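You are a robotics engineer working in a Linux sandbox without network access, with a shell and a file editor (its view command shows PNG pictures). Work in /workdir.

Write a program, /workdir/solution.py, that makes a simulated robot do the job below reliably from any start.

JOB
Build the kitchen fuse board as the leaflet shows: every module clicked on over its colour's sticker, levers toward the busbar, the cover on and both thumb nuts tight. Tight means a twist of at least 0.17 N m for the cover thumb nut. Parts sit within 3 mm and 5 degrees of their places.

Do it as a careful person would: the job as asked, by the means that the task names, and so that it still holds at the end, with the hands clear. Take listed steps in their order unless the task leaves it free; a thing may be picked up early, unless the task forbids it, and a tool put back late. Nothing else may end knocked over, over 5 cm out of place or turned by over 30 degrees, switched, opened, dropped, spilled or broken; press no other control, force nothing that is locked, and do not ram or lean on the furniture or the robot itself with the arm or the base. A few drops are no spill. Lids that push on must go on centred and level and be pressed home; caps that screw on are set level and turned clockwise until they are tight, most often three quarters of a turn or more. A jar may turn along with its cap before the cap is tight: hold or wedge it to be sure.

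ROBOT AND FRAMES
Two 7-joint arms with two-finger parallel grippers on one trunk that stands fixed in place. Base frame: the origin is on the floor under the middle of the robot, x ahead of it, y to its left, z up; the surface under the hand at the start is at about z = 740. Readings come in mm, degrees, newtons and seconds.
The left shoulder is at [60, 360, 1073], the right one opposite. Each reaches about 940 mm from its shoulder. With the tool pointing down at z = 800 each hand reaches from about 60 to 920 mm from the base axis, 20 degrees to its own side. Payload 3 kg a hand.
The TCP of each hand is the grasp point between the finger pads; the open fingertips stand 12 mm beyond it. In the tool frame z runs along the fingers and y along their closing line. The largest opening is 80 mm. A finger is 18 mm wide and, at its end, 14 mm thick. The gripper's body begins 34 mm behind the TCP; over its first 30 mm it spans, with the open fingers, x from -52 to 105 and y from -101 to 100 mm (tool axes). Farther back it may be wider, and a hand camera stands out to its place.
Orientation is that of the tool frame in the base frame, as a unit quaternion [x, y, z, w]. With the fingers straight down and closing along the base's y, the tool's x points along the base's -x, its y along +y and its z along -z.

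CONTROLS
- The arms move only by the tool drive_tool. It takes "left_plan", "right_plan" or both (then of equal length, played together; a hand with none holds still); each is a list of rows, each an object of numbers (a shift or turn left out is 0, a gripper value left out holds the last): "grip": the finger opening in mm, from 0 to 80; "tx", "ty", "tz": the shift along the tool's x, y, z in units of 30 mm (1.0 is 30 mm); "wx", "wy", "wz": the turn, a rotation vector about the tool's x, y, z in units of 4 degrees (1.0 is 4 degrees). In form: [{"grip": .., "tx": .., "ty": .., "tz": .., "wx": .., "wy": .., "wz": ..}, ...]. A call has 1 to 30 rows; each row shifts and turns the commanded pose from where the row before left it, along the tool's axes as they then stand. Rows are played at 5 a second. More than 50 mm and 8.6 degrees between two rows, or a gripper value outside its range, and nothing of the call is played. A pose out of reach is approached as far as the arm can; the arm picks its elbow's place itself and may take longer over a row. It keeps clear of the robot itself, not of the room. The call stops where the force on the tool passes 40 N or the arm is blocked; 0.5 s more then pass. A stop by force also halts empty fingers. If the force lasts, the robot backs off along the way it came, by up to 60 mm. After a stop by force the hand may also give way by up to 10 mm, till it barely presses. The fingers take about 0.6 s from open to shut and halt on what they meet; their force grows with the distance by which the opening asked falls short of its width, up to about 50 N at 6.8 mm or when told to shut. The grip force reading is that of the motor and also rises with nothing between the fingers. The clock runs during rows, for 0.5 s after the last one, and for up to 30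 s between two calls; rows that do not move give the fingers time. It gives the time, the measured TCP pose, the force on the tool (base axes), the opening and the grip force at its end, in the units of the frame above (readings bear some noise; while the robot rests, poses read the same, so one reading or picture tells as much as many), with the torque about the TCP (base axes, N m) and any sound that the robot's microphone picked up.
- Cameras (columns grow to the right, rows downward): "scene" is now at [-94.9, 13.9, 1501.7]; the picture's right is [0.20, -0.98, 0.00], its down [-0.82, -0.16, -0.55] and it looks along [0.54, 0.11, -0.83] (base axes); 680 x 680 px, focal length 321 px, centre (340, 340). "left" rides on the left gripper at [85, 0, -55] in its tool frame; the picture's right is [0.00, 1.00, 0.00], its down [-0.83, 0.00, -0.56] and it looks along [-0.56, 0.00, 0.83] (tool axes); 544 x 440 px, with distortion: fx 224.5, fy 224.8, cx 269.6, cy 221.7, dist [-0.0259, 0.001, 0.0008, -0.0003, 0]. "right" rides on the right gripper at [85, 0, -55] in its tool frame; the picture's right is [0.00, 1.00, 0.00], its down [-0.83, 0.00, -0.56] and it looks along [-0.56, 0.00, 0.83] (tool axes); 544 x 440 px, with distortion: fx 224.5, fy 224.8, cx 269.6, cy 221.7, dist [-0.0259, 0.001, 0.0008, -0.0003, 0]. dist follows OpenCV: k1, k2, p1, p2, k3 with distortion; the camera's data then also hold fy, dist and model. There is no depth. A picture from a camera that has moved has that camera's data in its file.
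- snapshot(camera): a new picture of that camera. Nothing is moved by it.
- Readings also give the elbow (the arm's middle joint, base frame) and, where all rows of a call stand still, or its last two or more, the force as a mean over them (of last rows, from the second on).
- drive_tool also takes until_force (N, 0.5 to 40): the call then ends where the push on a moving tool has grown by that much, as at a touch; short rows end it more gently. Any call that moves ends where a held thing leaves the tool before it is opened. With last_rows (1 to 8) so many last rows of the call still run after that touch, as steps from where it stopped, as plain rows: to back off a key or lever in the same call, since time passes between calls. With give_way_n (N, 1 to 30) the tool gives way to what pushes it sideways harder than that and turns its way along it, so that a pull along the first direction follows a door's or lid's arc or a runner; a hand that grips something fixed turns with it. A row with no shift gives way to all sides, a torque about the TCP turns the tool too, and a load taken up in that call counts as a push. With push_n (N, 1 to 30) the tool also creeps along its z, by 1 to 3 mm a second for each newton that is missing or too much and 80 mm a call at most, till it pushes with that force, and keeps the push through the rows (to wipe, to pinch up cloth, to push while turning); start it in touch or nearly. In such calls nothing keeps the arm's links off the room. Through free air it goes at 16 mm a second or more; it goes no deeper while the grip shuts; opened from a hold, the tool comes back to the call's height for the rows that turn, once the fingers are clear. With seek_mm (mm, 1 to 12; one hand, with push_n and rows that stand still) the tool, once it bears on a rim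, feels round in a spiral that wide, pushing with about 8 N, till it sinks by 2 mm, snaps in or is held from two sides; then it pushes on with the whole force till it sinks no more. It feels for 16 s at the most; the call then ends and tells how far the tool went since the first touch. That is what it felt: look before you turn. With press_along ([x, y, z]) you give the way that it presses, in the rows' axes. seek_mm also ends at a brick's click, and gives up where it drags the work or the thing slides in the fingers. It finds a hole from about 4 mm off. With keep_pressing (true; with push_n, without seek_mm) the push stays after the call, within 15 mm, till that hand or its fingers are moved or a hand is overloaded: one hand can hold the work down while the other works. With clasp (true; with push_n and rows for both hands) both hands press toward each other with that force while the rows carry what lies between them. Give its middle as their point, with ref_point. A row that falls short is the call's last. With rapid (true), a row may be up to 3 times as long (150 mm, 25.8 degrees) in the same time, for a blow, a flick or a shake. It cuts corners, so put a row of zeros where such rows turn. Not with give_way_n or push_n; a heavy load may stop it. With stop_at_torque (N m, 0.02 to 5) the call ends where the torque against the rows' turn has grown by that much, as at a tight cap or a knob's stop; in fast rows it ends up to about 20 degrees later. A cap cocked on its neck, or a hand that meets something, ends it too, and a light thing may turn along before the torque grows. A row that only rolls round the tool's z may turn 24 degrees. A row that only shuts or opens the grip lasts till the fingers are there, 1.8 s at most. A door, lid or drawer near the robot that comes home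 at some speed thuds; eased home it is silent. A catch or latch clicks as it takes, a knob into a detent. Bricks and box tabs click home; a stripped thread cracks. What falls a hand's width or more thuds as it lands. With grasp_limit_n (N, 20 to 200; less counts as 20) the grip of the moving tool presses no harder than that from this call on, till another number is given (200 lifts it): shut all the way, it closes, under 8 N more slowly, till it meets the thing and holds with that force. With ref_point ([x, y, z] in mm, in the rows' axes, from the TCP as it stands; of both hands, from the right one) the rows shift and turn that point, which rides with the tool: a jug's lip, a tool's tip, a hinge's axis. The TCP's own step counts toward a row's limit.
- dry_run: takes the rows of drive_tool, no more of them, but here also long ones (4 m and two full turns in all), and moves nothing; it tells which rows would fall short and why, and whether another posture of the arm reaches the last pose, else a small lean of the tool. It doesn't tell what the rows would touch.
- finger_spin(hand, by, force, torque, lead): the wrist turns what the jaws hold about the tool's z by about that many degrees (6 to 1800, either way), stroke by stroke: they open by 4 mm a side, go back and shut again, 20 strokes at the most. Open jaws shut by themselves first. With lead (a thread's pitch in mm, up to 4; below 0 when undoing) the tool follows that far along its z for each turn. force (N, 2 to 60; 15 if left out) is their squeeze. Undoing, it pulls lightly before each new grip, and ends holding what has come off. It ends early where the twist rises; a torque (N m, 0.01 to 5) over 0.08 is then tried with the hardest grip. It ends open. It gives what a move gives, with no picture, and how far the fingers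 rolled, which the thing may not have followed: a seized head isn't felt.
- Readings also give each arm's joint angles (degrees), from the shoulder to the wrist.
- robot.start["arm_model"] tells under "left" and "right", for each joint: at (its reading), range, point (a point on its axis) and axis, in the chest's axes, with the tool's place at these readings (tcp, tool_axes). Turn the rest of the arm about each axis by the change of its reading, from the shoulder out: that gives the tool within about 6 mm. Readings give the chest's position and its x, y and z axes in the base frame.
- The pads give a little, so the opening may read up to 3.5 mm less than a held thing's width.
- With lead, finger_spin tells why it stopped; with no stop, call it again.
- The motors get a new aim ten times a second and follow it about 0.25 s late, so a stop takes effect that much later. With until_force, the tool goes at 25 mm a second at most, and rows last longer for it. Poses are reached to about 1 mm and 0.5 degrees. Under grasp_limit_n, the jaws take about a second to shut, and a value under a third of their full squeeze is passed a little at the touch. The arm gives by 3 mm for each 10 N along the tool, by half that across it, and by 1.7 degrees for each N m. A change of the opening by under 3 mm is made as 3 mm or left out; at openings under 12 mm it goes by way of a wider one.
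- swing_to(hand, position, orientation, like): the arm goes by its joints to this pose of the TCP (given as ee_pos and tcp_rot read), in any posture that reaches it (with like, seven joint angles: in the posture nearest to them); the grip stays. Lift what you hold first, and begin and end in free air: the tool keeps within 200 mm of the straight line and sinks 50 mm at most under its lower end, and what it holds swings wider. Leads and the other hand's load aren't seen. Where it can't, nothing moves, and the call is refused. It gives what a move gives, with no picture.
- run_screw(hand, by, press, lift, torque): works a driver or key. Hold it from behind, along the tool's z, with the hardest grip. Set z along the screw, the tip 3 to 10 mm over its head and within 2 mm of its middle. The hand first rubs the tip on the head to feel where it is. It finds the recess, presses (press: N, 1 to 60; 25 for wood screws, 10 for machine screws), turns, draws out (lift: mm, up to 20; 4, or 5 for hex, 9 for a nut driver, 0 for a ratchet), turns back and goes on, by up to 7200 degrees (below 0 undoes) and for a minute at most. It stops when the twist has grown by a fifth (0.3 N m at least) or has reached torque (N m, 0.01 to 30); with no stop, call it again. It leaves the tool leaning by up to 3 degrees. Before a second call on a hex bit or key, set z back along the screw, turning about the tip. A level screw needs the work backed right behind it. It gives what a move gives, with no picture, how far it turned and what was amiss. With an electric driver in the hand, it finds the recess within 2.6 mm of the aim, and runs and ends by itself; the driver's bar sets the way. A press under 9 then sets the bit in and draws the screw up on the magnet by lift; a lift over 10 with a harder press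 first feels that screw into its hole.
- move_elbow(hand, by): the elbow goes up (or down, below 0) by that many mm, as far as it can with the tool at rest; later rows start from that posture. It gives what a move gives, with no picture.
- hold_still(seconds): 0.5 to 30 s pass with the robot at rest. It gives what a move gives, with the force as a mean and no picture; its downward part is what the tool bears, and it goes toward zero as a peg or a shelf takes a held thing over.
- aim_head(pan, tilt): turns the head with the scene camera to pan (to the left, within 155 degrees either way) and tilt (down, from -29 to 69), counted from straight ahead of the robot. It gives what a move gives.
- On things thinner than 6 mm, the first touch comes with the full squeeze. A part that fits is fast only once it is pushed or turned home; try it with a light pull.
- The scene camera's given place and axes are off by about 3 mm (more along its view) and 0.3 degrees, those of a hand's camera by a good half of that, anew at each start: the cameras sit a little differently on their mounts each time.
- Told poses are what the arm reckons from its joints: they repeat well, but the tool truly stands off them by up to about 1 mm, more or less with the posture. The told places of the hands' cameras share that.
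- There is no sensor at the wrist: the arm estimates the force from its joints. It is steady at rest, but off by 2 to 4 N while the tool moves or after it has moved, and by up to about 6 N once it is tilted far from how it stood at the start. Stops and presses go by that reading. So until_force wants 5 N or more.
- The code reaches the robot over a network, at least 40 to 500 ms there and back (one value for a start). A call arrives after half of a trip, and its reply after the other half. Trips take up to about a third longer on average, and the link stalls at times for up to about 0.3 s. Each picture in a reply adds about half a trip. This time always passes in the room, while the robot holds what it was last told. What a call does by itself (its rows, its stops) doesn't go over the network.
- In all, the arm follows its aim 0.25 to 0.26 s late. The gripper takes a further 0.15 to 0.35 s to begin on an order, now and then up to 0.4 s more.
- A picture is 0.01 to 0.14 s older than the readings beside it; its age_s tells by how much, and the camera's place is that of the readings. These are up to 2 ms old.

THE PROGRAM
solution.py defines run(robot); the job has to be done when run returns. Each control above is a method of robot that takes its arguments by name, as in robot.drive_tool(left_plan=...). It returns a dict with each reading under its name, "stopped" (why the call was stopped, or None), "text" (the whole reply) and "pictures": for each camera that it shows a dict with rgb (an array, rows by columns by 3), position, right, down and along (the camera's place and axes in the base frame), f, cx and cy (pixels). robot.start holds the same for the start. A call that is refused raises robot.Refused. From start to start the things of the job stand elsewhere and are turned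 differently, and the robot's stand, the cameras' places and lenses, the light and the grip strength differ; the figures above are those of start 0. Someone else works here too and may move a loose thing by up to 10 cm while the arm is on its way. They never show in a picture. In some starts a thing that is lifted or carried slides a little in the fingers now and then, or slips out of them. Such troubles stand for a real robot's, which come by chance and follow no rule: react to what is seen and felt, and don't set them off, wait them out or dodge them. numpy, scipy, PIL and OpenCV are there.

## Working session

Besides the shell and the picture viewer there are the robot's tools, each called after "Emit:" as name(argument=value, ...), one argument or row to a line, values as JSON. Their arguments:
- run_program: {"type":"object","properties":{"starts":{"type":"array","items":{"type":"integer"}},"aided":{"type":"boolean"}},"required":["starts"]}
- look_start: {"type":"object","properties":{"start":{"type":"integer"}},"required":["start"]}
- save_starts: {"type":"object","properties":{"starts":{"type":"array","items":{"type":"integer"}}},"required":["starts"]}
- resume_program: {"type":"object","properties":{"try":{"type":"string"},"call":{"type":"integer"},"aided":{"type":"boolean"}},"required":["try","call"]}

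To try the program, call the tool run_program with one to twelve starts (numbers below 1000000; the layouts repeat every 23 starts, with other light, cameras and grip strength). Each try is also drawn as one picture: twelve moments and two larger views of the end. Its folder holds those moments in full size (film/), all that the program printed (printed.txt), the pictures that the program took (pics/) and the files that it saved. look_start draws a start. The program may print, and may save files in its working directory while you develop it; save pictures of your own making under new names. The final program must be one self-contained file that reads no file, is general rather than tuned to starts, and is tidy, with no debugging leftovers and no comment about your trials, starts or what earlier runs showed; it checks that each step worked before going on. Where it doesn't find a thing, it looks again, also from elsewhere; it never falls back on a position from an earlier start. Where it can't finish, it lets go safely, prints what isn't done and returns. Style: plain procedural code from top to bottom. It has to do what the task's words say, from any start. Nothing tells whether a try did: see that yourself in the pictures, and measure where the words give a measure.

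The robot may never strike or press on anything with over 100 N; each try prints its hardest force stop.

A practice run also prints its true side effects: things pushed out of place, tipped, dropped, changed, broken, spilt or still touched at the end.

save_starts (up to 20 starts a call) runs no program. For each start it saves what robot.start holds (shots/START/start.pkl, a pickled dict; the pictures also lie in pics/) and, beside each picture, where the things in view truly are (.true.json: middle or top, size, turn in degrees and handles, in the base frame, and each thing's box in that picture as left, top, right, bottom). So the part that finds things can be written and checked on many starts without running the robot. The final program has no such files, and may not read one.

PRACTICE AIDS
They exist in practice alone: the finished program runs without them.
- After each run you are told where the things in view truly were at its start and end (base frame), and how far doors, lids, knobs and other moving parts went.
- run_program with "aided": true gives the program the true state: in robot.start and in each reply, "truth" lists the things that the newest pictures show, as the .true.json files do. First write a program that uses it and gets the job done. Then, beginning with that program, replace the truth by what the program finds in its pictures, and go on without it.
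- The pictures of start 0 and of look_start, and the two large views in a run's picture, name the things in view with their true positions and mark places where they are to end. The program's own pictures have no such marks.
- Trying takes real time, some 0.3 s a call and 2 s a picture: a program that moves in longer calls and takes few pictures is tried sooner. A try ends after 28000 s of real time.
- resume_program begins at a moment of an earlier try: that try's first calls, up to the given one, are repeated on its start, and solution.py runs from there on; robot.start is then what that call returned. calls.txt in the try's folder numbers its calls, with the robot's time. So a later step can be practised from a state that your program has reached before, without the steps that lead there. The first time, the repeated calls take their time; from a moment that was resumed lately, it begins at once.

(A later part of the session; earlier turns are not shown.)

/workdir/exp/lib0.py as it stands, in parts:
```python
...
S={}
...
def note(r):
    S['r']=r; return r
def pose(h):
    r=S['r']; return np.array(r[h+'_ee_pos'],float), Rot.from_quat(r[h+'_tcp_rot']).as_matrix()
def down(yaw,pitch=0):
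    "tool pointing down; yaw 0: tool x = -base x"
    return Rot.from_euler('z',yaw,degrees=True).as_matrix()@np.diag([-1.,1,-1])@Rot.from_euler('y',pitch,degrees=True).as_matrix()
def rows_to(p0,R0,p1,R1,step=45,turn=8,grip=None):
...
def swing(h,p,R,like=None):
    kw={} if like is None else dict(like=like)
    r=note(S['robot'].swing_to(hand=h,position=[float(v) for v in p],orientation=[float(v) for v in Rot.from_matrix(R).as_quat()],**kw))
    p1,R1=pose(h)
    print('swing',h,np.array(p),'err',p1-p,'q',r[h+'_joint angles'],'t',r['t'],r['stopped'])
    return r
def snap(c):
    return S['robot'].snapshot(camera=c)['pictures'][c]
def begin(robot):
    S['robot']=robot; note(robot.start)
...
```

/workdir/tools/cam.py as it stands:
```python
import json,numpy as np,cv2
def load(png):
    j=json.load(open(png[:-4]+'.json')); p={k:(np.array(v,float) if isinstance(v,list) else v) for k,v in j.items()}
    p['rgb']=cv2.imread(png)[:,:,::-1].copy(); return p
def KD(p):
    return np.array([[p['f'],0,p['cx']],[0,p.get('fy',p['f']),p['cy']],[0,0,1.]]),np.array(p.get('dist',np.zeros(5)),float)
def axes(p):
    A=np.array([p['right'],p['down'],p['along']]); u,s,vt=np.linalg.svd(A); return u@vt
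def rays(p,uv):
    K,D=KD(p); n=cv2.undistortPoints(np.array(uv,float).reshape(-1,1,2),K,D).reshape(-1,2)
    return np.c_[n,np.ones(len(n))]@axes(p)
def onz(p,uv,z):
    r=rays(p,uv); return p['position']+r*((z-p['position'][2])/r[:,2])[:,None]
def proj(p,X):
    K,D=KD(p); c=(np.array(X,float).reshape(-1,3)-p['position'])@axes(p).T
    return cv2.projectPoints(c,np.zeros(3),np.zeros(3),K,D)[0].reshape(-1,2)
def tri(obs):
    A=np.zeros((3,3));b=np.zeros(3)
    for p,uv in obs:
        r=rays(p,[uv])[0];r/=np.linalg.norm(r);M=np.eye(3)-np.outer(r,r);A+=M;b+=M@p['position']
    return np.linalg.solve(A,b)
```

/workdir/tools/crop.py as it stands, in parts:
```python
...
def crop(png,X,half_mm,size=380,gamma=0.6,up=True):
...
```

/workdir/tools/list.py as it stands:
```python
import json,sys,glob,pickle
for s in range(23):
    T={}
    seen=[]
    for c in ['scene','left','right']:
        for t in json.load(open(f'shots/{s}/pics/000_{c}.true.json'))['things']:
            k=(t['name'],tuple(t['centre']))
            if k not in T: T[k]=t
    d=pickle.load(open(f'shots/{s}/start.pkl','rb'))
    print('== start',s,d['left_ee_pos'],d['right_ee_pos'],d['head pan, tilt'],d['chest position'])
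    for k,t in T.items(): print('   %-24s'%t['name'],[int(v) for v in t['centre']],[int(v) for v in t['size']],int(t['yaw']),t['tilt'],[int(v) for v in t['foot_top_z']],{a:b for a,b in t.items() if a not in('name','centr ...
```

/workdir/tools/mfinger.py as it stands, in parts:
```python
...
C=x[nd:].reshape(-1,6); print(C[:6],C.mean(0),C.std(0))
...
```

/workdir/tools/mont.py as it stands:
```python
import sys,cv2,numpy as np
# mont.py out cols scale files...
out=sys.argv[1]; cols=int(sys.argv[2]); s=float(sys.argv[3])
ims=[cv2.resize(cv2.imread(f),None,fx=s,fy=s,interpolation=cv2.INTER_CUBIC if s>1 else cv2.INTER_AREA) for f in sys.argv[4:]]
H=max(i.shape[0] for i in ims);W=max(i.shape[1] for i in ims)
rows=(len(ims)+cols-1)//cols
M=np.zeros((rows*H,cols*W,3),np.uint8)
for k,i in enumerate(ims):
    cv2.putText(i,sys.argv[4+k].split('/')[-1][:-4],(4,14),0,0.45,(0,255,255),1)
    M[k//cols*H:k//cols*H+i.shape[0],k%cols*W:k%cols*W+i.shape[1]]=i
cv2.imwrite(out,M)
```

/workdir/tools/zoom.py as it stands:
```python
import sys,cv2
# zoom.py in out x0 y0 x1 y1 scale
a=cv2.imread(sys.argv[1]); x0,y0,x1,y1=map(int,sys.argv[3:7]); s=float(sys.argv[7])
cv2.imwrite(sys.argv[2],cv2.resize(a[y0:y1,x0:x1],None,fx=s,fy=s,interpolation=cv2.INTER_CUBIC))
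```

View /workdir/view/a.png

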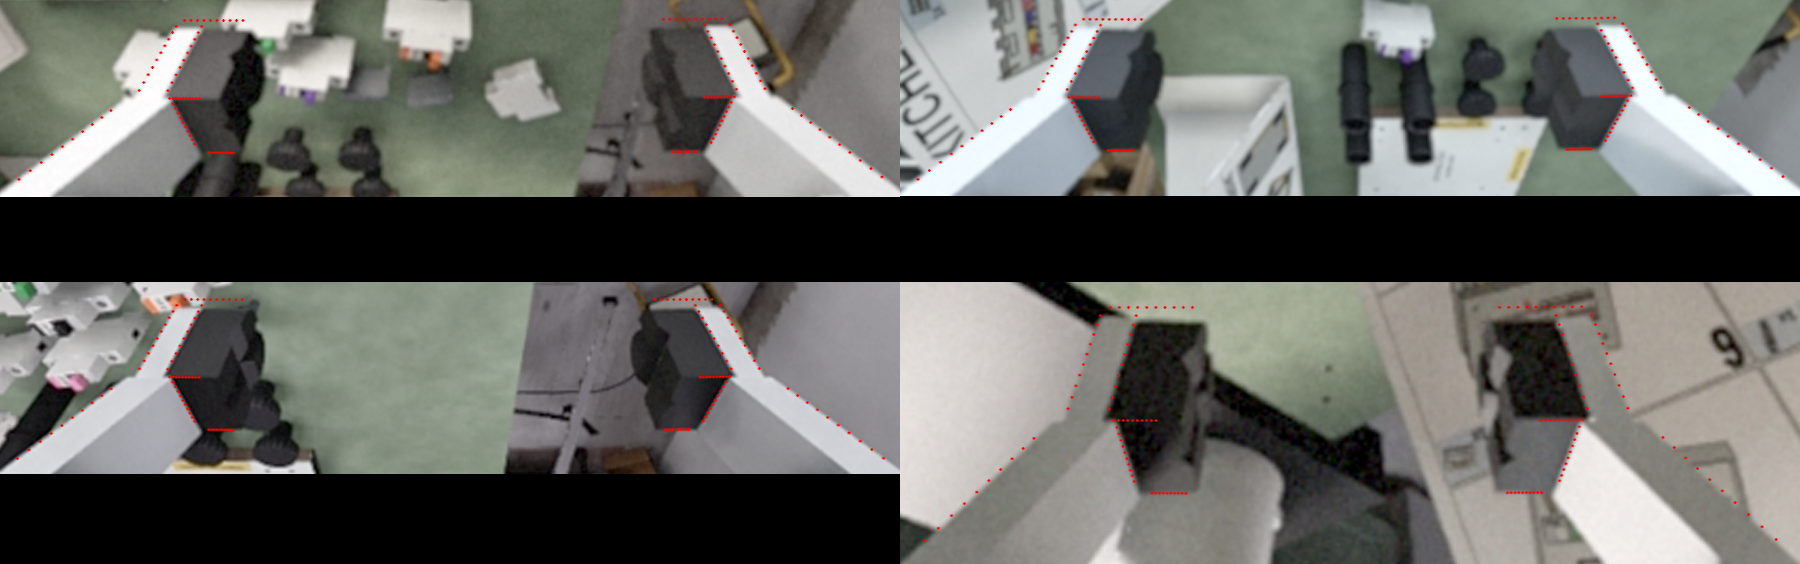

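```bash
cd /workdir; sed -i 's/^D=dict.*/D=dict(x=9,zt=9.2,w=14.2,p=9.1,p2=8,z0=-5.6,xb=-8.1,a0=17,a1=24)/' tools/mfinger.py; python3 tools/mfinger.py
cat > exp/e4.py <<'E'
def rz(a): return Rot.from_euler('z',a,degrees=True).as_matrix()
def rep(tag,h='left'):
    r=S['r']; ex=[l for l in r['text'].split('\n') if not any(l.startswith(k) for k in('left_','right_','chest','head','t:','left joints','right joints'))]
    print('##',tag,'t',r['t'],r[h+'_ee_pos'],'F',r[h+'_contact_force'],'T',r[h+'_wrist_torque'],'op',r[h+'_opening'],r[h+'_grasp_force'],'stop',r['stopped'],ex,[k for k in r if not k.startswith(('left_','right_','chest','head')) and k not in('t','text','stopped')])
def go(p,R=None,h='left',step=45,grip=None,**kw):
    p0,R0=pose(h); R=R0 if R is None else R
    rows=rows_to(p0,R0,np.array(p,float),R,step,8,grip)
    for i in range(0,len(rows),30):
        r=note(S['robot'].drive_tool(**{h+'_plan':rows[i:i+30]},**kw))
        if r['stopped']: break
    return r
def grip(g,h='left',**kw): return note(S['robot'].drive_tool(**{h+'_plan':[dict(grip=g)]},**kw))
def keep(name,c='left'):
    pic=snap(c)
    cv2.imwrite(name+'.png',pic['rgb'][:,:,::-1])
    json.dump({k:(v.tolist() if hasattr(v,'tolist') else v) for k,v in pic.items() if k!='rgb'},open(name+'.json','w'))
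def fine(p,R=None):
    for i in range(3):
        go(p,R)
        if np.linalg.norm(pose('left')[0]-p)<.25: break
    rep('fine %d err %s'%(i,pose('left')[0]-p))
T=740.2
CR=rz(176.72); C=lambda x,y,z:np.array([550.93,127.0,T])+CR@[x,y,z]
def up(z=860): p=pose('left')[0]; go([p[0],p[1],z])
def run(robot):
    begin(robot)
    swing('right',[250,-450,1150],down(0))
    # touch the table at several tilts
    go([330,310,850],down(-90),grip=30)
    for pitch in (0,-45,-60,-70,-30,30,40):
        R=down(0 if pitch>0 else 180-360,pitch)
        R=down(-180,pitch) if pitch<0 else down(0,pitch)
        P=np.array([740,345.,0]) if False else np.array([320,330.,0])
        if pitch<0: R=down(-90,pitch); P=np.array([320,235.,0])
        if pitch>0: R=down(-90,pitch); P=np.array([320,245.,0])
        if pitch==0: R=down(-90); P=np.array([320,240.,0])
        if pitch>=0 or True:
            R=down(0,pitch); P=np.array([760,380.,0]) if pitch<0 else np.array([400,385.,0])
            if pitch<0: P=np.array([785,375.,0])
        break
    for pitch,P,yaw in ((0,[320,260],0),(30,[320,345],90),(40,[320,345],90)):
        up(850); go([P[0],P[1],850],down(yaw,pitch)); go([P[0],P[1],785])
        go([P[0],P[1],738],step=2,until_force=6); rep('touch %d'%pitch)
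        note(robot.hold_still(seconds=.5)); rep('rest')
    up(880)
    # grommet
    g=np.array([596.8,338.7,T]); R=down(62.65-180+0)
    go(g+[0,0,100],R,grip=25); keep('g0'); go(g+[0,0,45]); fine(g+[0,0,21],R); keep('g1')
    grip(0); rep('shut'); up(830); rep('lifted'); keep('g2')
    R=down(176.72-180)
    go(C(0,78.5,100),R); go(C(0,78.5,60)); fine(C(0,78.5,21+33),R); keep('g3')
    go(C(0,78.5,21+7-4),step=3,until_force=8); rep('down'); keep('g4')
    note(robot.drive_tool(left_plan=[{}]*8,push_n=20)); rep('push'); keep('g5')
    grip(18); rep('open'); up(850); keep('g6')
    # blue breaker
    m=np.array([353.42,51.58,T]); R=down(168.85-180)
    go(m+[0,0,130],R,grip=62); go(m+[0,0,90]); fine(m+[0,0,61],R); keep('m1')
    grip(0); rep('shut'); up(900); keep('m2')
    R=down(176.72-180); x=-99+6.5*18
    go(C(x,0,160),R); go(C(x,0,100)); fine(C(x,0,61+18),R); keep('m3')
    go(C(x,0,61),step=2,until_force=8); rep('down'); keep('m4')
    for f in (10,15,20,25,30):
        note(robot.drive_tool(left_plan=[{}]*5,push_n=f)); rep('push %d'%f)
    p=pose('left')[0]; go(p+[0,0,6],step=1,until_force=6); rep('pull')
    grip(55); rep('open'); up(900); keep('m6')
E
cat exp/lib0.py exp/e4.py > solution.py
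```

```text
{'x': np.float64(9.05), 'zt': np.float64(9.53), 'w': np.float64(14.21), 'p': np.float64(9.15), 'p2': np.float64(8.02), 'z0': np.float64(-5.63), 'xb': np.float64(-8.07), 'a0': np.float64(17.02), 'a1': np.float64(24.0)} [0.43 0.18 0.23 0.15 0.27 0.34 0.21]
[[ 2.33  1.74 -3.   -0.13 -0.    0.08]
 [ 0.38 -1.92  2.03 -0.02 -0.09  0.03]
 [ 1.1  -2.52  0.1  -0.04  0.04  0.08]
 [ 0.64  1.69 -3.2   0.1  -0.04 -0.1 ]
 [ 0.14 -0.22 -2.49 -0.06  0.03  0.05]
 [-1.46 -0.28  1.2  -0.    0.02  0.01]] [-0.17 -0.3  -0.05  0.02  0.    0.  ] [1.5  1.18 2.03 0.08 0.03 0.06]
```

Emit:
run_program(
  starts=[0],
)

```text
start 0: the program ran to its end; ended at 100 s after 69 calls; force stops 1, the hardest at 40 N; side effects: none; picture: runs/006_start0/film.png
truly, at the start (base frame, mm): fuse board case middle [552.0, 125.0, 776.0], turned 177.0 degrees; cable entry grommet middle [640.0, 247.0, 751.0], turned 120.0 degrees; cable entry grommet middle [599.0, 337.0, 751.0], turned 61.0 degrees; cable entry grommet middle [307.0, 60.0, 751.0], turned 79.0 degrees; yellow busbar middle [338.0, 178.0, 753.0], turned -97.0 degrees; fuse board cover middle [571.0, -58.0, 754.0], turned -180.0 degrees; red isolator middle [354.0, -53.0, 758.0], turned -171.0 degrees; yellow safety trip middle [245.0, -46.0, 758.0], turned -46.0 degrees; black hob breaker middle [794.0, -4.0, 777.0], turned 169.0 degrees; purple oven breaker middle [788.0, 150.0, 777.0], turned 166.0 degrees; blue worktop breaker middle [355.0, 51.0, 777.0], turned 169.0 degrees; orange washer breaker middle [731.0, 272.0, 777.0], turned 168.0 degrees; pink fridge breaker middle [851.0, -17.0, 777.0], turned 161.0 degrees; green lighting breaker middle [715.0, 126.0, 777.0], turned -180.0 degrees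; blanking module middle [874.0, 372.0, 749.0], turned 116.0 degrees; rail end stop middle [849.0, 270.0, 759.0], turned -165.0 degrees
truly, at the end (base frame, mm): fuse board case middle [507.0, 98.0, 776.0], turned -167.0 degrees; cable entry grommet middle [640.0, 247.0, 751.0], turned 120.0 degrees; cable entry grommet middle [599.0, 337.0, 751.0], turned 61.0 degrees; cable entry grommet middle [307.0, 60.0, 751.0], turned 79.0 degrees; yellow busbar middle [338.0, 178.0, 753.0], turned -97.0 degrees; fuse board cover middle [574.0, -69.0, 754.0], turned -175.0 degrees; red isolator middle [354.0, -53.0, 758.0], turned -171.0 degrees; yellow safety trip middle [245.0, -46.0, 758.0], turned -46.0 degrees; black hob breaker middle [794.0, -4.0, 777.0], turned 169.0 degrees; purple oven breaker middle [788.0, 150.0, 777.0], turned 166.0 degrees; blue worktop breaker middle [355.0, 51.0, 777.0], turned 169.0 degrees; orange washer breaker middle [731.0, 272.0, 777.0], turned 168.0 degrees; pink fridge breaker middle [851.0, -17.0, 777.0], turned 161.0 degrees; green lighting breaker middle [715.0, 126.0, 777.0], turned -180.0 degrees; blanking module middle [874.0, 372.0, 749.0], turned 116.0 degrees; rail end stop middle [849.0, 270.0, 759.0], turned -165.0 degrees
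m can: row 3 (row 3: joint 3, 5, 7 at its end (1 is at the shoulder); short by 4.0 mm and 2.0 degrees)', 'stops so far: 1, the hardest at 40 N'] ['left hand out of reach, approached as far as the arm can', "left joints allow a turn about the tool's z of", 'stops so far', 'pictures']
## push 10 t 91.6 [513.5, 127.2, 816.2] F [-0.7, 1.0, 0.6] T [-0.03, -0.11, -0.17] op 0.0 36.8 stop None ['stops so far: 1, the hardest at 40 N'] ["left joints allow a turn about the tool's z of", 'stops so far', 'pictures']
## push 15 t 93.1 [520.1, 127.7, 798.3] F [-0.6, 1.4, 1.1] T [-0.11, -0.1, -0.17] op 0.0 36.4 stop None ['stops so far: 1, the hardest at 40 N'] ["left joints allow a turn about the tool's z of", 'stops so far', 'pictures']
## push 20 t 94.1 [521.4, 127.6, 793.2] F [-1.1, 1.5, 0.9] T [-0.09, -0.12, -0.14] op 0.0 36.3 stop None ['left hand out of reach, approached as far as the arm can: row 2 (row 2: joint 3, 5, 7 at its end (1 is at the shoulder); short by 0.0 mm and 0.0 degrees)', 'stops so far: 1, the hardest at 40 N'] ['left hand out of reach, approached as far as the arm can', "left joints allow a turn about the tool's z of", 'stops so far', 'pictures']
## push 25 t 94.9 [521.3, 127.5, 793.3] F [-1.1, 1.5, 0.9] T [-0.08, -0.13, -0.14] op 0.0 36.6 stop None ['left hand out of reach, approached as far as the arm can: row 1 (row 1: joint 3, 5, 7 at its end (1 is at the shoulder); short by 0.0 mm and 0.0 degrees)', 'stops so far: 1, the hardest at 40 N'] ['left hand out of reach, approached as far as the arm can', "left joints allow a turn about the tool's z of", 'stops so far', 'pictures']
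## push 30 t 95.7 [521.3, 127.6, 793.2] F [-1.1, 1.5, 0.9] T [-0.1, -0.1, -0.15] op 0.0 36.6 stop None ['left hand out of reach, approached as far as the arm can: row 1 (row 1: joint 3, 5, 7 at its end (1 is at the shoulder); short by 0.0 mm and 0.0 degrees)', 'stops so far: 1, the hardest at 40 N'] ['left hand out of reach, approached as far as the arm can', "left joints allow a turn about the tool's z of", 'stops so far', 'pictures']
## pull t 97.6 [521.4, 127.6, 798.9] F [-1.5, 1.1, 0.1] T [-0.14, -0.21, -0.2] op 0.0 36.2 stop None ['stops so far: 1, the hardest at 40 N'] ["left joints allow a turn about the tool's z of", 'stops so far', 'pictures']
## open t 99.0 [521.4, 127.5, 798.9] F [-1.5, 1.1, 0.1] T [-0.13, -0.22, -0.19] op 55.0 0.0 stop None ['stops so far: 1, the hardest at 40 N'] ["left joints allow a turn about the tool's z of", 'stops so far', 'pictures']
```

```bash
cd /workdir; cat runs/006_start0/printed.txt | cut -c1-330
```

```text
swing right [ 250 -450 1150] err [-0.4  0.   0.5] q [-29.4, -67.9, 2.5, 156.9, 2.3, 90.7, -28.3] t 2.8 None
## touch 0 t 17.0 [319.6, 260.1, 751.8] F [-0.5, 0.9, -0.7] T [-0.02, -0.09, 0.17] op 30.5 0.1 stop stopped in row 19 (left hand): the force on the tool changed by as much as was asked; the commanded pose now lies on the row's line, as far along as the tool got ["stopped in row 19 (left hand): the force on the tool changed by as
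## rest t 18.1 [319.8, 260.1, 751.8] F [-0.5, 0.9, -0.6] T [-0.03, -0.1, 0.19] op 30.5 0.3 stop None [] ['pictures']
## touch 30 t 27.4 [320.7, 344.8, 755.2] F [-0.6, 0.1, 1.8] T [0.04, -0.09, -0.02] op 30.5 0.0 stop stopped in row 17 (left hand): the force on the tool changed by as much as was asked; the commanded pose now lies on the row's line, as far along as the tool got ["stopped in row 17 (left hand): the force on the tool changed by as
## rest t 28.5 [320.7, 344.7, 755.2] F [-0.6, 0.1, 1.8] T [0.03, -0.1, -0.02] op 30.5 0.0 stop None [] ['pictures']
## touch 40 t 35.6 [319.1, 346.2, 755.3] F [0.2, 1.3, 1.6] T [-0.11, -0.05, 0.13] op 30.5 0.1 stop stopped in row 17 (left hand): the force on the tool changed by as much as was asked; the commanded pose now lies on the row's line, as far along as the tool got ["stopped in row 17 (left hand): the force on the tool changed by as 
## rest t 36.7 [319.2, 346.0, 755.3] F [0.0, 0.9, 1.1] T [-0.12, -0.07, 0.12] op 30.5 0.0 stop None [] ['pictures']
## fine 2 err [ 0.4 -0.5 24.2] t 45.0 [597.2, 338.2, 785.4] F [-0.9, 0.2, -0.4] T [-0.17, -0.13, 0.16] op 25.5 0.0 stop None ['left hand out of reach, approached as far as the arm can: row 1 (row 1: joint 7 at its end (1 is at the shoulder); short by 3.0 mm and 7.0 degrees)'] ['left hand out of reach, approached as far as the ar
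## shut t 46.3 [597.2, 337.8, 785.2] F [-0.5, 0.3, -0.3] T [-0.18, -0.06, 0.16] op 0.0 34.0 stop None [] ["left joints allow a turn about the tool's z of", 'pictures']
## lifted t 47.1 [596.9, 337.9, 788.1] F [-0.7, 0.6, -1.1] T [-0.21, -0.21, 0.17] op 0.0 34.1 stop None ['left hand out of reach, approached as far as the arm can: row 1 (row 1: joint 7 at its end (1 is at the shoulder); short by 42.0 mm and 0.0 degrees)'] ['left hand out of reach, approached as far as the arm can', "left joints
## fine 2 err [ 45.2 275.7  -7.3] t 51.5 [591.6, 324.3, 786.9] F [-1.8, 0.9, -0.8] T [-0.13, -0.33, -0.11] op 0.0 34.1 stop None ['left hand out of reach, approached as far as the arm can: row 1 (row 1: joint 7 at its end (1 is at the shoulder); short by 7.0 mm and 5.0 degrees)'] ['left hand out of reach, approached as far as th
## down t 60.9 [573.8, 221.8, 776.4] F [-0.6, 1.9, 1.0] T [-0.18, -0.04, 0.01] op 0.0 33.9 stop stopped in row 11 (left hand): the force on the tool changed by as much as was asked; the commanded pose now lies on the row's line, as far along as the tool got ["stopped in row 11 (left hand): the force on the tool changed by as muc
## push t 63.2 [580.1, 221.0, 760.6] F [-3.7, 9.3, 8.7] T [-0.16, -0.03, 0.02] op 0.0 33.7 stop None [] ["left joints allow a turn about the tool's z of", 'pictures']
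## open t 65.4 [580.1, 224.3, 760.8] F [0.1, 5.9, 1.9] T [-0.05, 0.04, 0.09] op 17.5 0.1 stop None [] ["left joints allow a turn about the tool's z of", 'pictures']
## fine 2 err [87.9 67.3  5.6] t 72.8 [441.3, 118.9, 806.8] F [2.3, 7.4, 5.1] T [0.08, 0.31, -0.42] op 62.5 0.0 stop None ['left hand out of reach, approached as far as the arm can: row 1 (row 1: joint 3, 5, 7 at its end (1 is at the shoulder); short by 8.0 mm and 8.0 degrees)', 'stops so far: 1, the hardest at 40 N'] ['left han
## shut t 74.7 [440.6, 116.4, 805.1] F [-0.1, -0.5, 1.4] T [-0.01, 0.04, -0.02] op 0.0 36.8 stop None ['stops so far: 1, the hardest at 40 N'] ["left joints allow a turn about the tool's z of", 'stops so far', 'pictures']
## fine 2 err [-59.9  -5.1  59.6] t 81.7 [473.1, 122.9, 878.8] F [-1.6, 0.4, -0.2] T [0.06, -0.44, -0.07] op 0.0 36.8 stop None ['left hand out of reach, approached as far as the arm can: row 1 (row 1: joint 3, 5, 7 at its end (1 is at the shoulder); short by 5.0 mm and 7.0 degrees)', 'stops so far: 1, the hardest at 40 N'] ['le
## down t 89.8 [508.6, 127.9, 828.2] F [-0.6, 0.9, 0.2] T [-0.05, -0.13, -0.29] op 0.0 36.4 stop None ['left hand out of reach, approached as far as the arm can: row 3 (row 3: joint 3, 5, 7 at its end (1 is at the shoulder); short by 4.0 mm and 2.0 degrees)', 'stops so far: 1, the hardest at 40 N'] ['left hand out of reach, appr
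## push 10 t 91.6 [513.5, 127.2, 816.2] F [-0.7, 1.0, 0.6] T [-0.03, -0.11, -0.17] op 0.0 36.8 stop None ['stops so far: 1, the hardest at 40 N'] ["left joints allow a turn about the tool's z of", 'stops so far', 'pictures']
## push 15 t 93.1 [520.1, 127.7, 798.3] F [-0.6, 1.4, 1.1] T [-0.11, -0.1, -0.17] op 0.0 36.4 stop None ['stops so far: 1, the hardest at 40 N'] ["left joints allow a turn about the tool's z of", 'stops so far', 'pictures']
## push 20 t 94.1 [521.4, 127.6, 793.2] F [-1.1, 1.5, 0.9] T [-0.09, -0.12, -0.14] op 0.0 36.3 stop None ['left hand out of reach, approached as far as the arm can: row 2 (row 2: joint 3, 5, 7 at its end (1 is at the shoulder); short by 0.0 mm and 0.0 degrees)', 'stops so far: 1, the hardest at 40 N'] ['left hand out of reach, a
## push 25 t 94.9 [521.3, 127.5, 793.3] F [-1.1, 1.5, 0.9] T [-0.08, -0.13, -0.14] op 0.0 36.6 stop None ['left hand out of reach, approached as far as the arm can: row 1 (row 1: joint 3, 5, 7 at its end (1 is at the shoulder); short by 0.0 mm and 0.0 degrees)', 'stops so far: 1, the hardest at 40 N'] ['left hand out of reach, a
## push 30 t 95.7 [521.3, 127.6, 793.2] F [-1.1, 1.5, 0.9] T [-0.1, -0.1, -0.15] op 0.0 36.6 stop None ['left hand out of reach, approached as far as the arm can: row 1 (row 1: joint 3, 5, 7 at its end (1 is at the shoulder); short by 0.0 mm and 0.0 degrees)', 'stops so far: 1, the hardest at 40 N'] ['left hand out of reach, app
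## pull t 97.6 [521.4, 127.6, 798.9] F [-1.5, 1.1, 0.1] T [-0.14, -0.21, -0.2] op 0.0 36.2 stop None ['stops so far: 1, the hardest at 40 N'] ["left joints allow a turn about the tool's z of", 'stops so far', 'pictures']
## open t 99.0 [521.4, 127.5, 798.9] F [-1.5, 1.1, 0.1] T [-0.13, -0.22, -0.19] op 55.0 0.0 stop None ['stops so far: 1, the hardest at 40 N'] ["left joints allow a turn about the tool's z of", 'stops so far', 'pictures']
```

```bash
cd /workdir; mkdir -p src
cat > src/10_geometry.py <<'E'

# ---------------------------------------------------------------- poses (4 x 4, mm and degrees)

def frame(at=(0, 0, 0), turn=(0, 0, 0)):
    """Pose from a place and a rotation vector."""
    pose = np.eye(4)
    pose[:3, :3] = Rotation.from_rotvec(turn, degrees=True).as_matrix()
    pose[:3, 3] = at
    return pose


def flat(x, y, z, yaw=0.0):
    return frame((x, y, z), (0, 0, yaw))


def raised(pose, dz):
    return frame((0, 0, dz)) @ pose


def apply(pose, points):
    return np.asarray(points, float) @ np.swapaxes(pose[..., :3, :3], -1, -2) + pose[..., None, :3, 3]


def rotation_vector(pose):
    return Rotation.from_matrix(pose[..., :3, :3]).as_rotvec(degrees=True)


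def wrap(angle):
    return (angle + 180.0) % 360.0 - 180.0


def hand_pose(at, yaw, pitch=0.0):
    """Tool pointing down, closing line level. A positive pitch lifts the camera's side."""
    return flat(*at, yaw) @ frame(turn=(0, 180 + pitch, 0))


def yaw_pitch(tool):
    yaw = np.degrees(np.arctan2(-tool[..., 0, 1], tool[..., 1, 1]))
    return yaw, np.degrees(np.arctan2(tool[..., 2, 0], -tool[..., 2, 2]))
E
cat > src/40_arm.py <<'E'

# ---------------------------------------------------------------- arm kinematics

def forward(hand, joints):
    """Tool poses, joint axes and joint places for an array of joint readings."""
    model = JOB['arms'][hand]
    pose = np.tile(JOB['chest'], (len(joints), 1, 1))
    axes, places = [], []
    for k in range(7):
        axis, point = np.array(model['axis'][k]), np.array(model['point'][k])
        axes.append(pose[:, :3, :3] @ axis)
        places.append(pose[:, :3, :3] @ point + pose[:, :3, 3])
        step = np.tile(np.eye(4), (len(joints), 1, 1))
        turn = np.outer(joints[:, k] - model['at'][k], axis / np.linalg.norm(axis))
        step[:, :3, :3] = Rotation.from_rotvec(turn, degrees=True).as_matrix()
        step[:, :3, 3] = point - step[:, :3, :3] @ point
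        pose = pose @ step
    tool = np.eye(4)
    tool[:3, :3], tool[:3, 3] = np.array(model['tool_axes']).T, model['tcp']
    return pose @ tool, np.stack(axes, 1), np.stack(places, 1)


def bearing(hand, tool):
    offset = tool[..., :2, 3] - [SHOULDER[0], SIDE[hand] * SHOULDER[1]]
    return np.degrees(np.arctan2(offset[..., 1], offset[..., 0]))


def inverse(hand, tools):
    """Elbow-up joint angles for an array of tool poses, and how easy each is (degrees to spare, below 0: out of reach)."""
    low, high = np.array(JOB['arms'][hand]['range']).T
    low, high = np.maximum(low, EASY_LOW), np.minimum(high, EASY_HIGH)
    azimuth, yaw = bearing(hand, tools), yaw_pitch(tools)[0]
    joints = np.tile([0.0, 25, 0, 105, 0, 50, 0], (len(tools), 1))
    joints[:, 0] = -SIDE[hand] * azimuth
    middle = (low[6] + high[6]) / 2
    joints[:, 6] = middle + wrap(SIDE[hand] * (yaw - azimuth) - middle)
    for _ in range(25):
        pose, axes, places = forward(hand, joints)
        miss = np.c_[(tools[:, :3, 3] - pose[:, :3, 3]) / 300,
                     np.radians(rotation_vector(tools[:, :3, :3] @ np.swapaxes(pose[:, :3, :3], 1, 2)))]
        jacobian = np.concatenate([np.cross(axes, pose[:, None, :3, 3] - places) / 300, axes], 2)
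        jacobian[:, 2] = 0
        normal = np.swapaxes(jacobian, 1, 2) @ jacobian + 0.002 * np.eye(6)
        step = np.degrees(jacobian @ np.linalg.solve(normal, miss[..., None]))[..., 0]
        joints = np.clip(joints + step * np.minimum(1, 20 / (abs(step).max(1, keepdims=True) + 1e-9)), low, high)
    spare = np.minimum(joints - low, high - joints).min(1)
    return joints, np.where(np.linalg.norm(miss, axis=1) < 0.005, spare, -1.0)


# ---------------------------------------------------------------- moving

def call(control, **arguments):
    JOB['reply'] = getattr(JOB['robot'], control)(**arguments)
    return JOB['reply']


def tool_now(hand):
    pose = frame(JOB['reply'][hand + '_ee_pos'])
    pose[:3, :3] = Rotation.from_quat(JOB['reply'][hand + '_tcp_rot']).as_matrix()
    return pose


def joints_now(hand):
    return np.array(JOB['reply'][hand + '_joint angles'])


def opening(hand):
    return JOB['reply'][hand + '_opening']


def rows_through(poses):
    rows = []
    for here, there in zip(poses, poses[1:]):
        step = np.linalg.inv(here) @ there
        values = np.r_[step[:3, 3] / 30, rotation_vector(step) / 4]
        rows.append(dict(zip(('tx', 'ty', 'tz', 'wx', 'wy', 'wz'), map(float, values))))
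    return rows


def line(start, end, step=45.0, roll=None):
    """Poses along a straight line; roll is the turn about the vertical, where it is not the shortest."""
    if roll is None:
        roll = wrap(yaw_pitch(end)[0] - yaw_pitch(start)[0])
    rest = rotation_vector(np.linalg.inv(flat(0, 0, 0, roll) @ start) @ end)
    shift = end[:3, 3] - start[:3, 3]
    count = int(max(1, np.ceil(np.linalg.norm(shift) / step), np.ceil(np.hypot(roll, np.linalg.norm(rest)) / 8.0)))
    poses = []
    for share in np.linspace(0, 1, count + 1):
        pose = flat(0, 0, 0, roll * share) @ start @ frame(turn=rest * share)
        pose[:3, 3] = start[:3, 3] + shift * share
        poses.append(pose)
    return poses


def drive(hand, poses, grip=None, **options):
    """Plays a path; True if it ran to its end."""
    rows = rows_through(poses)
    if grip is not None:
        rows[0]['grip'] = float(grip)
    for first in range(0, len(rows), 30):
        reply = call('drive_tool', **{hand + '_plan': rows[first:first + 30]}, **options)
        if reply['stopped'] or 'out of reach' in reply['text']:
            return False
    return True


def move(hand, goal, step=45.0, **options):
    return drive(hand, line(tool_now(hand), goal, step), **options)


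def set_grip(hand, width, **options):
    call('drive_tool', **{hand + '_plan': [{'grip': float(width)}]}, **options)


def swing(hand, goal):
    joints, _ = inverse(hand, goal[None])
    quaternion = Rotation.from_matrix(goal[:3, :3]).as_quat()
    try:
        reply = call('swing_to', hand=hand, position=goal[:3, 3].tolist(), orientation=quaternion.tolist(),
                     like=joints[0].tolist())
    except JOB['robot'].Refused:
        return False
    return not reply['stopped']


def roll_to(hand, start, start_joints, goal):
    """The turn about the vertical from start to goal that keeps the wrist within its range."""
    joints, _ = inverse(hand, goal[None])
    expected = SIDE[hand] * (joints[0, 6] - start_joints[6]) + bearing(hand, goal) - bearing(hand, start)
    return expected + wrap(yaw_pitch(goal)[0] - yaw_pitch(start)[0] - expected)
E
cat > src/00_head.py <<'E'
"""Builds the kitchen fuse board in the leaflet's order."""
import cv2
import numpy as np
from scipy.spatial.transform import Rotation

JOB = {}                                   # all that is known during one run
SIDE = {'left': 1, 'right': -1}
SHOULDER = (60.0, 360.0)
EASY_LOW = np.array([-150, -90, -150, 30, -150, -25, -209.0])
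EASY_HIGH = np.array([150, 95, 150, 168, 150, 170, 119.0])
E
cat > exp/dev.py <<'E'

import json, pickle
np.set_printoptions(precision=1, suppress=True, linewidth=200)
def begin(robot):
    JOB.update(robot=robot, reply=robot.start, arms=pickle.loads(ARMS) if 'arm_model' not in robot.start else robot.start['arm_model'])
    c=frame(robot.start['chest position']); c[:3,:3]=np.array(robot.start['chest axes']).T; JOB['chest']=c
def rep(tag,h='left'):
    r=JOB['reply']; ex=[l[:110] for l in r['text'].split('\n') if not any(l.startswith(k) for k in('left_','right_','chest','head','t:','left joints','right joints','stops so far'))]
    print('##',tag,'t',r['t'],r[h+'_ee_pos'],'F',r[h+'_contact_force'],'op',r[h+'_opening'],ex)
def keep(name,c='left'):
    pic=JOB['robot'].snapshot(camera=c)['pictures'][c]
    cv2.imwrite(name+'.png',pic['rgb'][:,:,::-1])
    json.dump({k:(v.tolist() if hasattr(v,'tolist') else v) for k,v in pic.items() if k!='rgb'},open(name+'.json','w'))
    return pic
E
cat > /tmp/a.py <<'E'
import pickle,time,re
exec(open('/workdir/src/00_head.py').read()+open('/workdir/src/10_geometry.py').read()+open('/workdir/src/40_arm.py').read()+open('/workdir/exp/dev.py').read())
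class R: start=pickle.load(open('/workdir/shots/0/start.pkl','rb'))
begin(R)
print(forward('left',np.array([[20.8,2.5,7.4,118.6,-0.7,59.0,-61.7],[-46.4,-49.0,101.0,140.4,80.0,53.1,-92.4],[11.3,62.3,-16.8,70.1,26.3,30.5,-14.5]]))[0][:,:3,3])
print(yaw_pitch(hand_pose((1,2,3),40,-20)), hand_pose((1,2,3),-92,20)[:3,:3])
for h in('left','right'):
  for pitch in (0,-30,34):
    P=[(x,y) for y in (350,150,0,-150,-350) for x in (220,400,600,700,800,850,900)]
    t=time.time(); q,s=inverse(h,np.array([hand_pose((x,y,800),0,pitch) for x,y in P])); print(h,pitch,round(time.time()-t,3)); print(s.reshape(5,-1).round())
E
python3 /tmp/a.py | head -24
```

```text
[[ 550.    98.8 1050.2]
 [ 354.1  -11.8  859.7]
 [ 871.6  371.8  799.6]]
(np.float64(40.0), np.float64(-20.00000000000001)) [[ 0.   1.   0. ]
 [ 0.9 -0.   0.3]
 [ 0.3  0.  -0.9]]
left 0 0.02
[[-1.  2. 40. 57. 41. 20. -1.]
 [-1. 13. 48. 52. 33. -1. -1.]
 [12. 30. 56. 42. -1. -1. -1.]
 [38. 55. 40. -1. -1. -1. -1.]
 [42. 22. -1. -1. -1. -1. -1.]]
left -30 0.017
[[-1. -1.  2. 14. 26. 33. 30.]
 [-1. -1.  4. 32. 36. 35. 22.]
 [-1. -1. 19. 42. 33. 16. -1.]
 [-1.  3. 32. 33. -1. -1. -1.]
 [ 8. 24. -1. -1. -1. -1. -1.]]
left 34 0.02
[[-1. 25. 54. 33. -1. -1. -1.]
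 [ 7. 35. 49. 13. -1. -1. -1.]
 [26. 51. 37. -1. -1. -1. -1.]
 [51. 49. -1. -1. -1. -1. -1.]
 [33. -1. -1. -1. -1. -1. -1.]]
```

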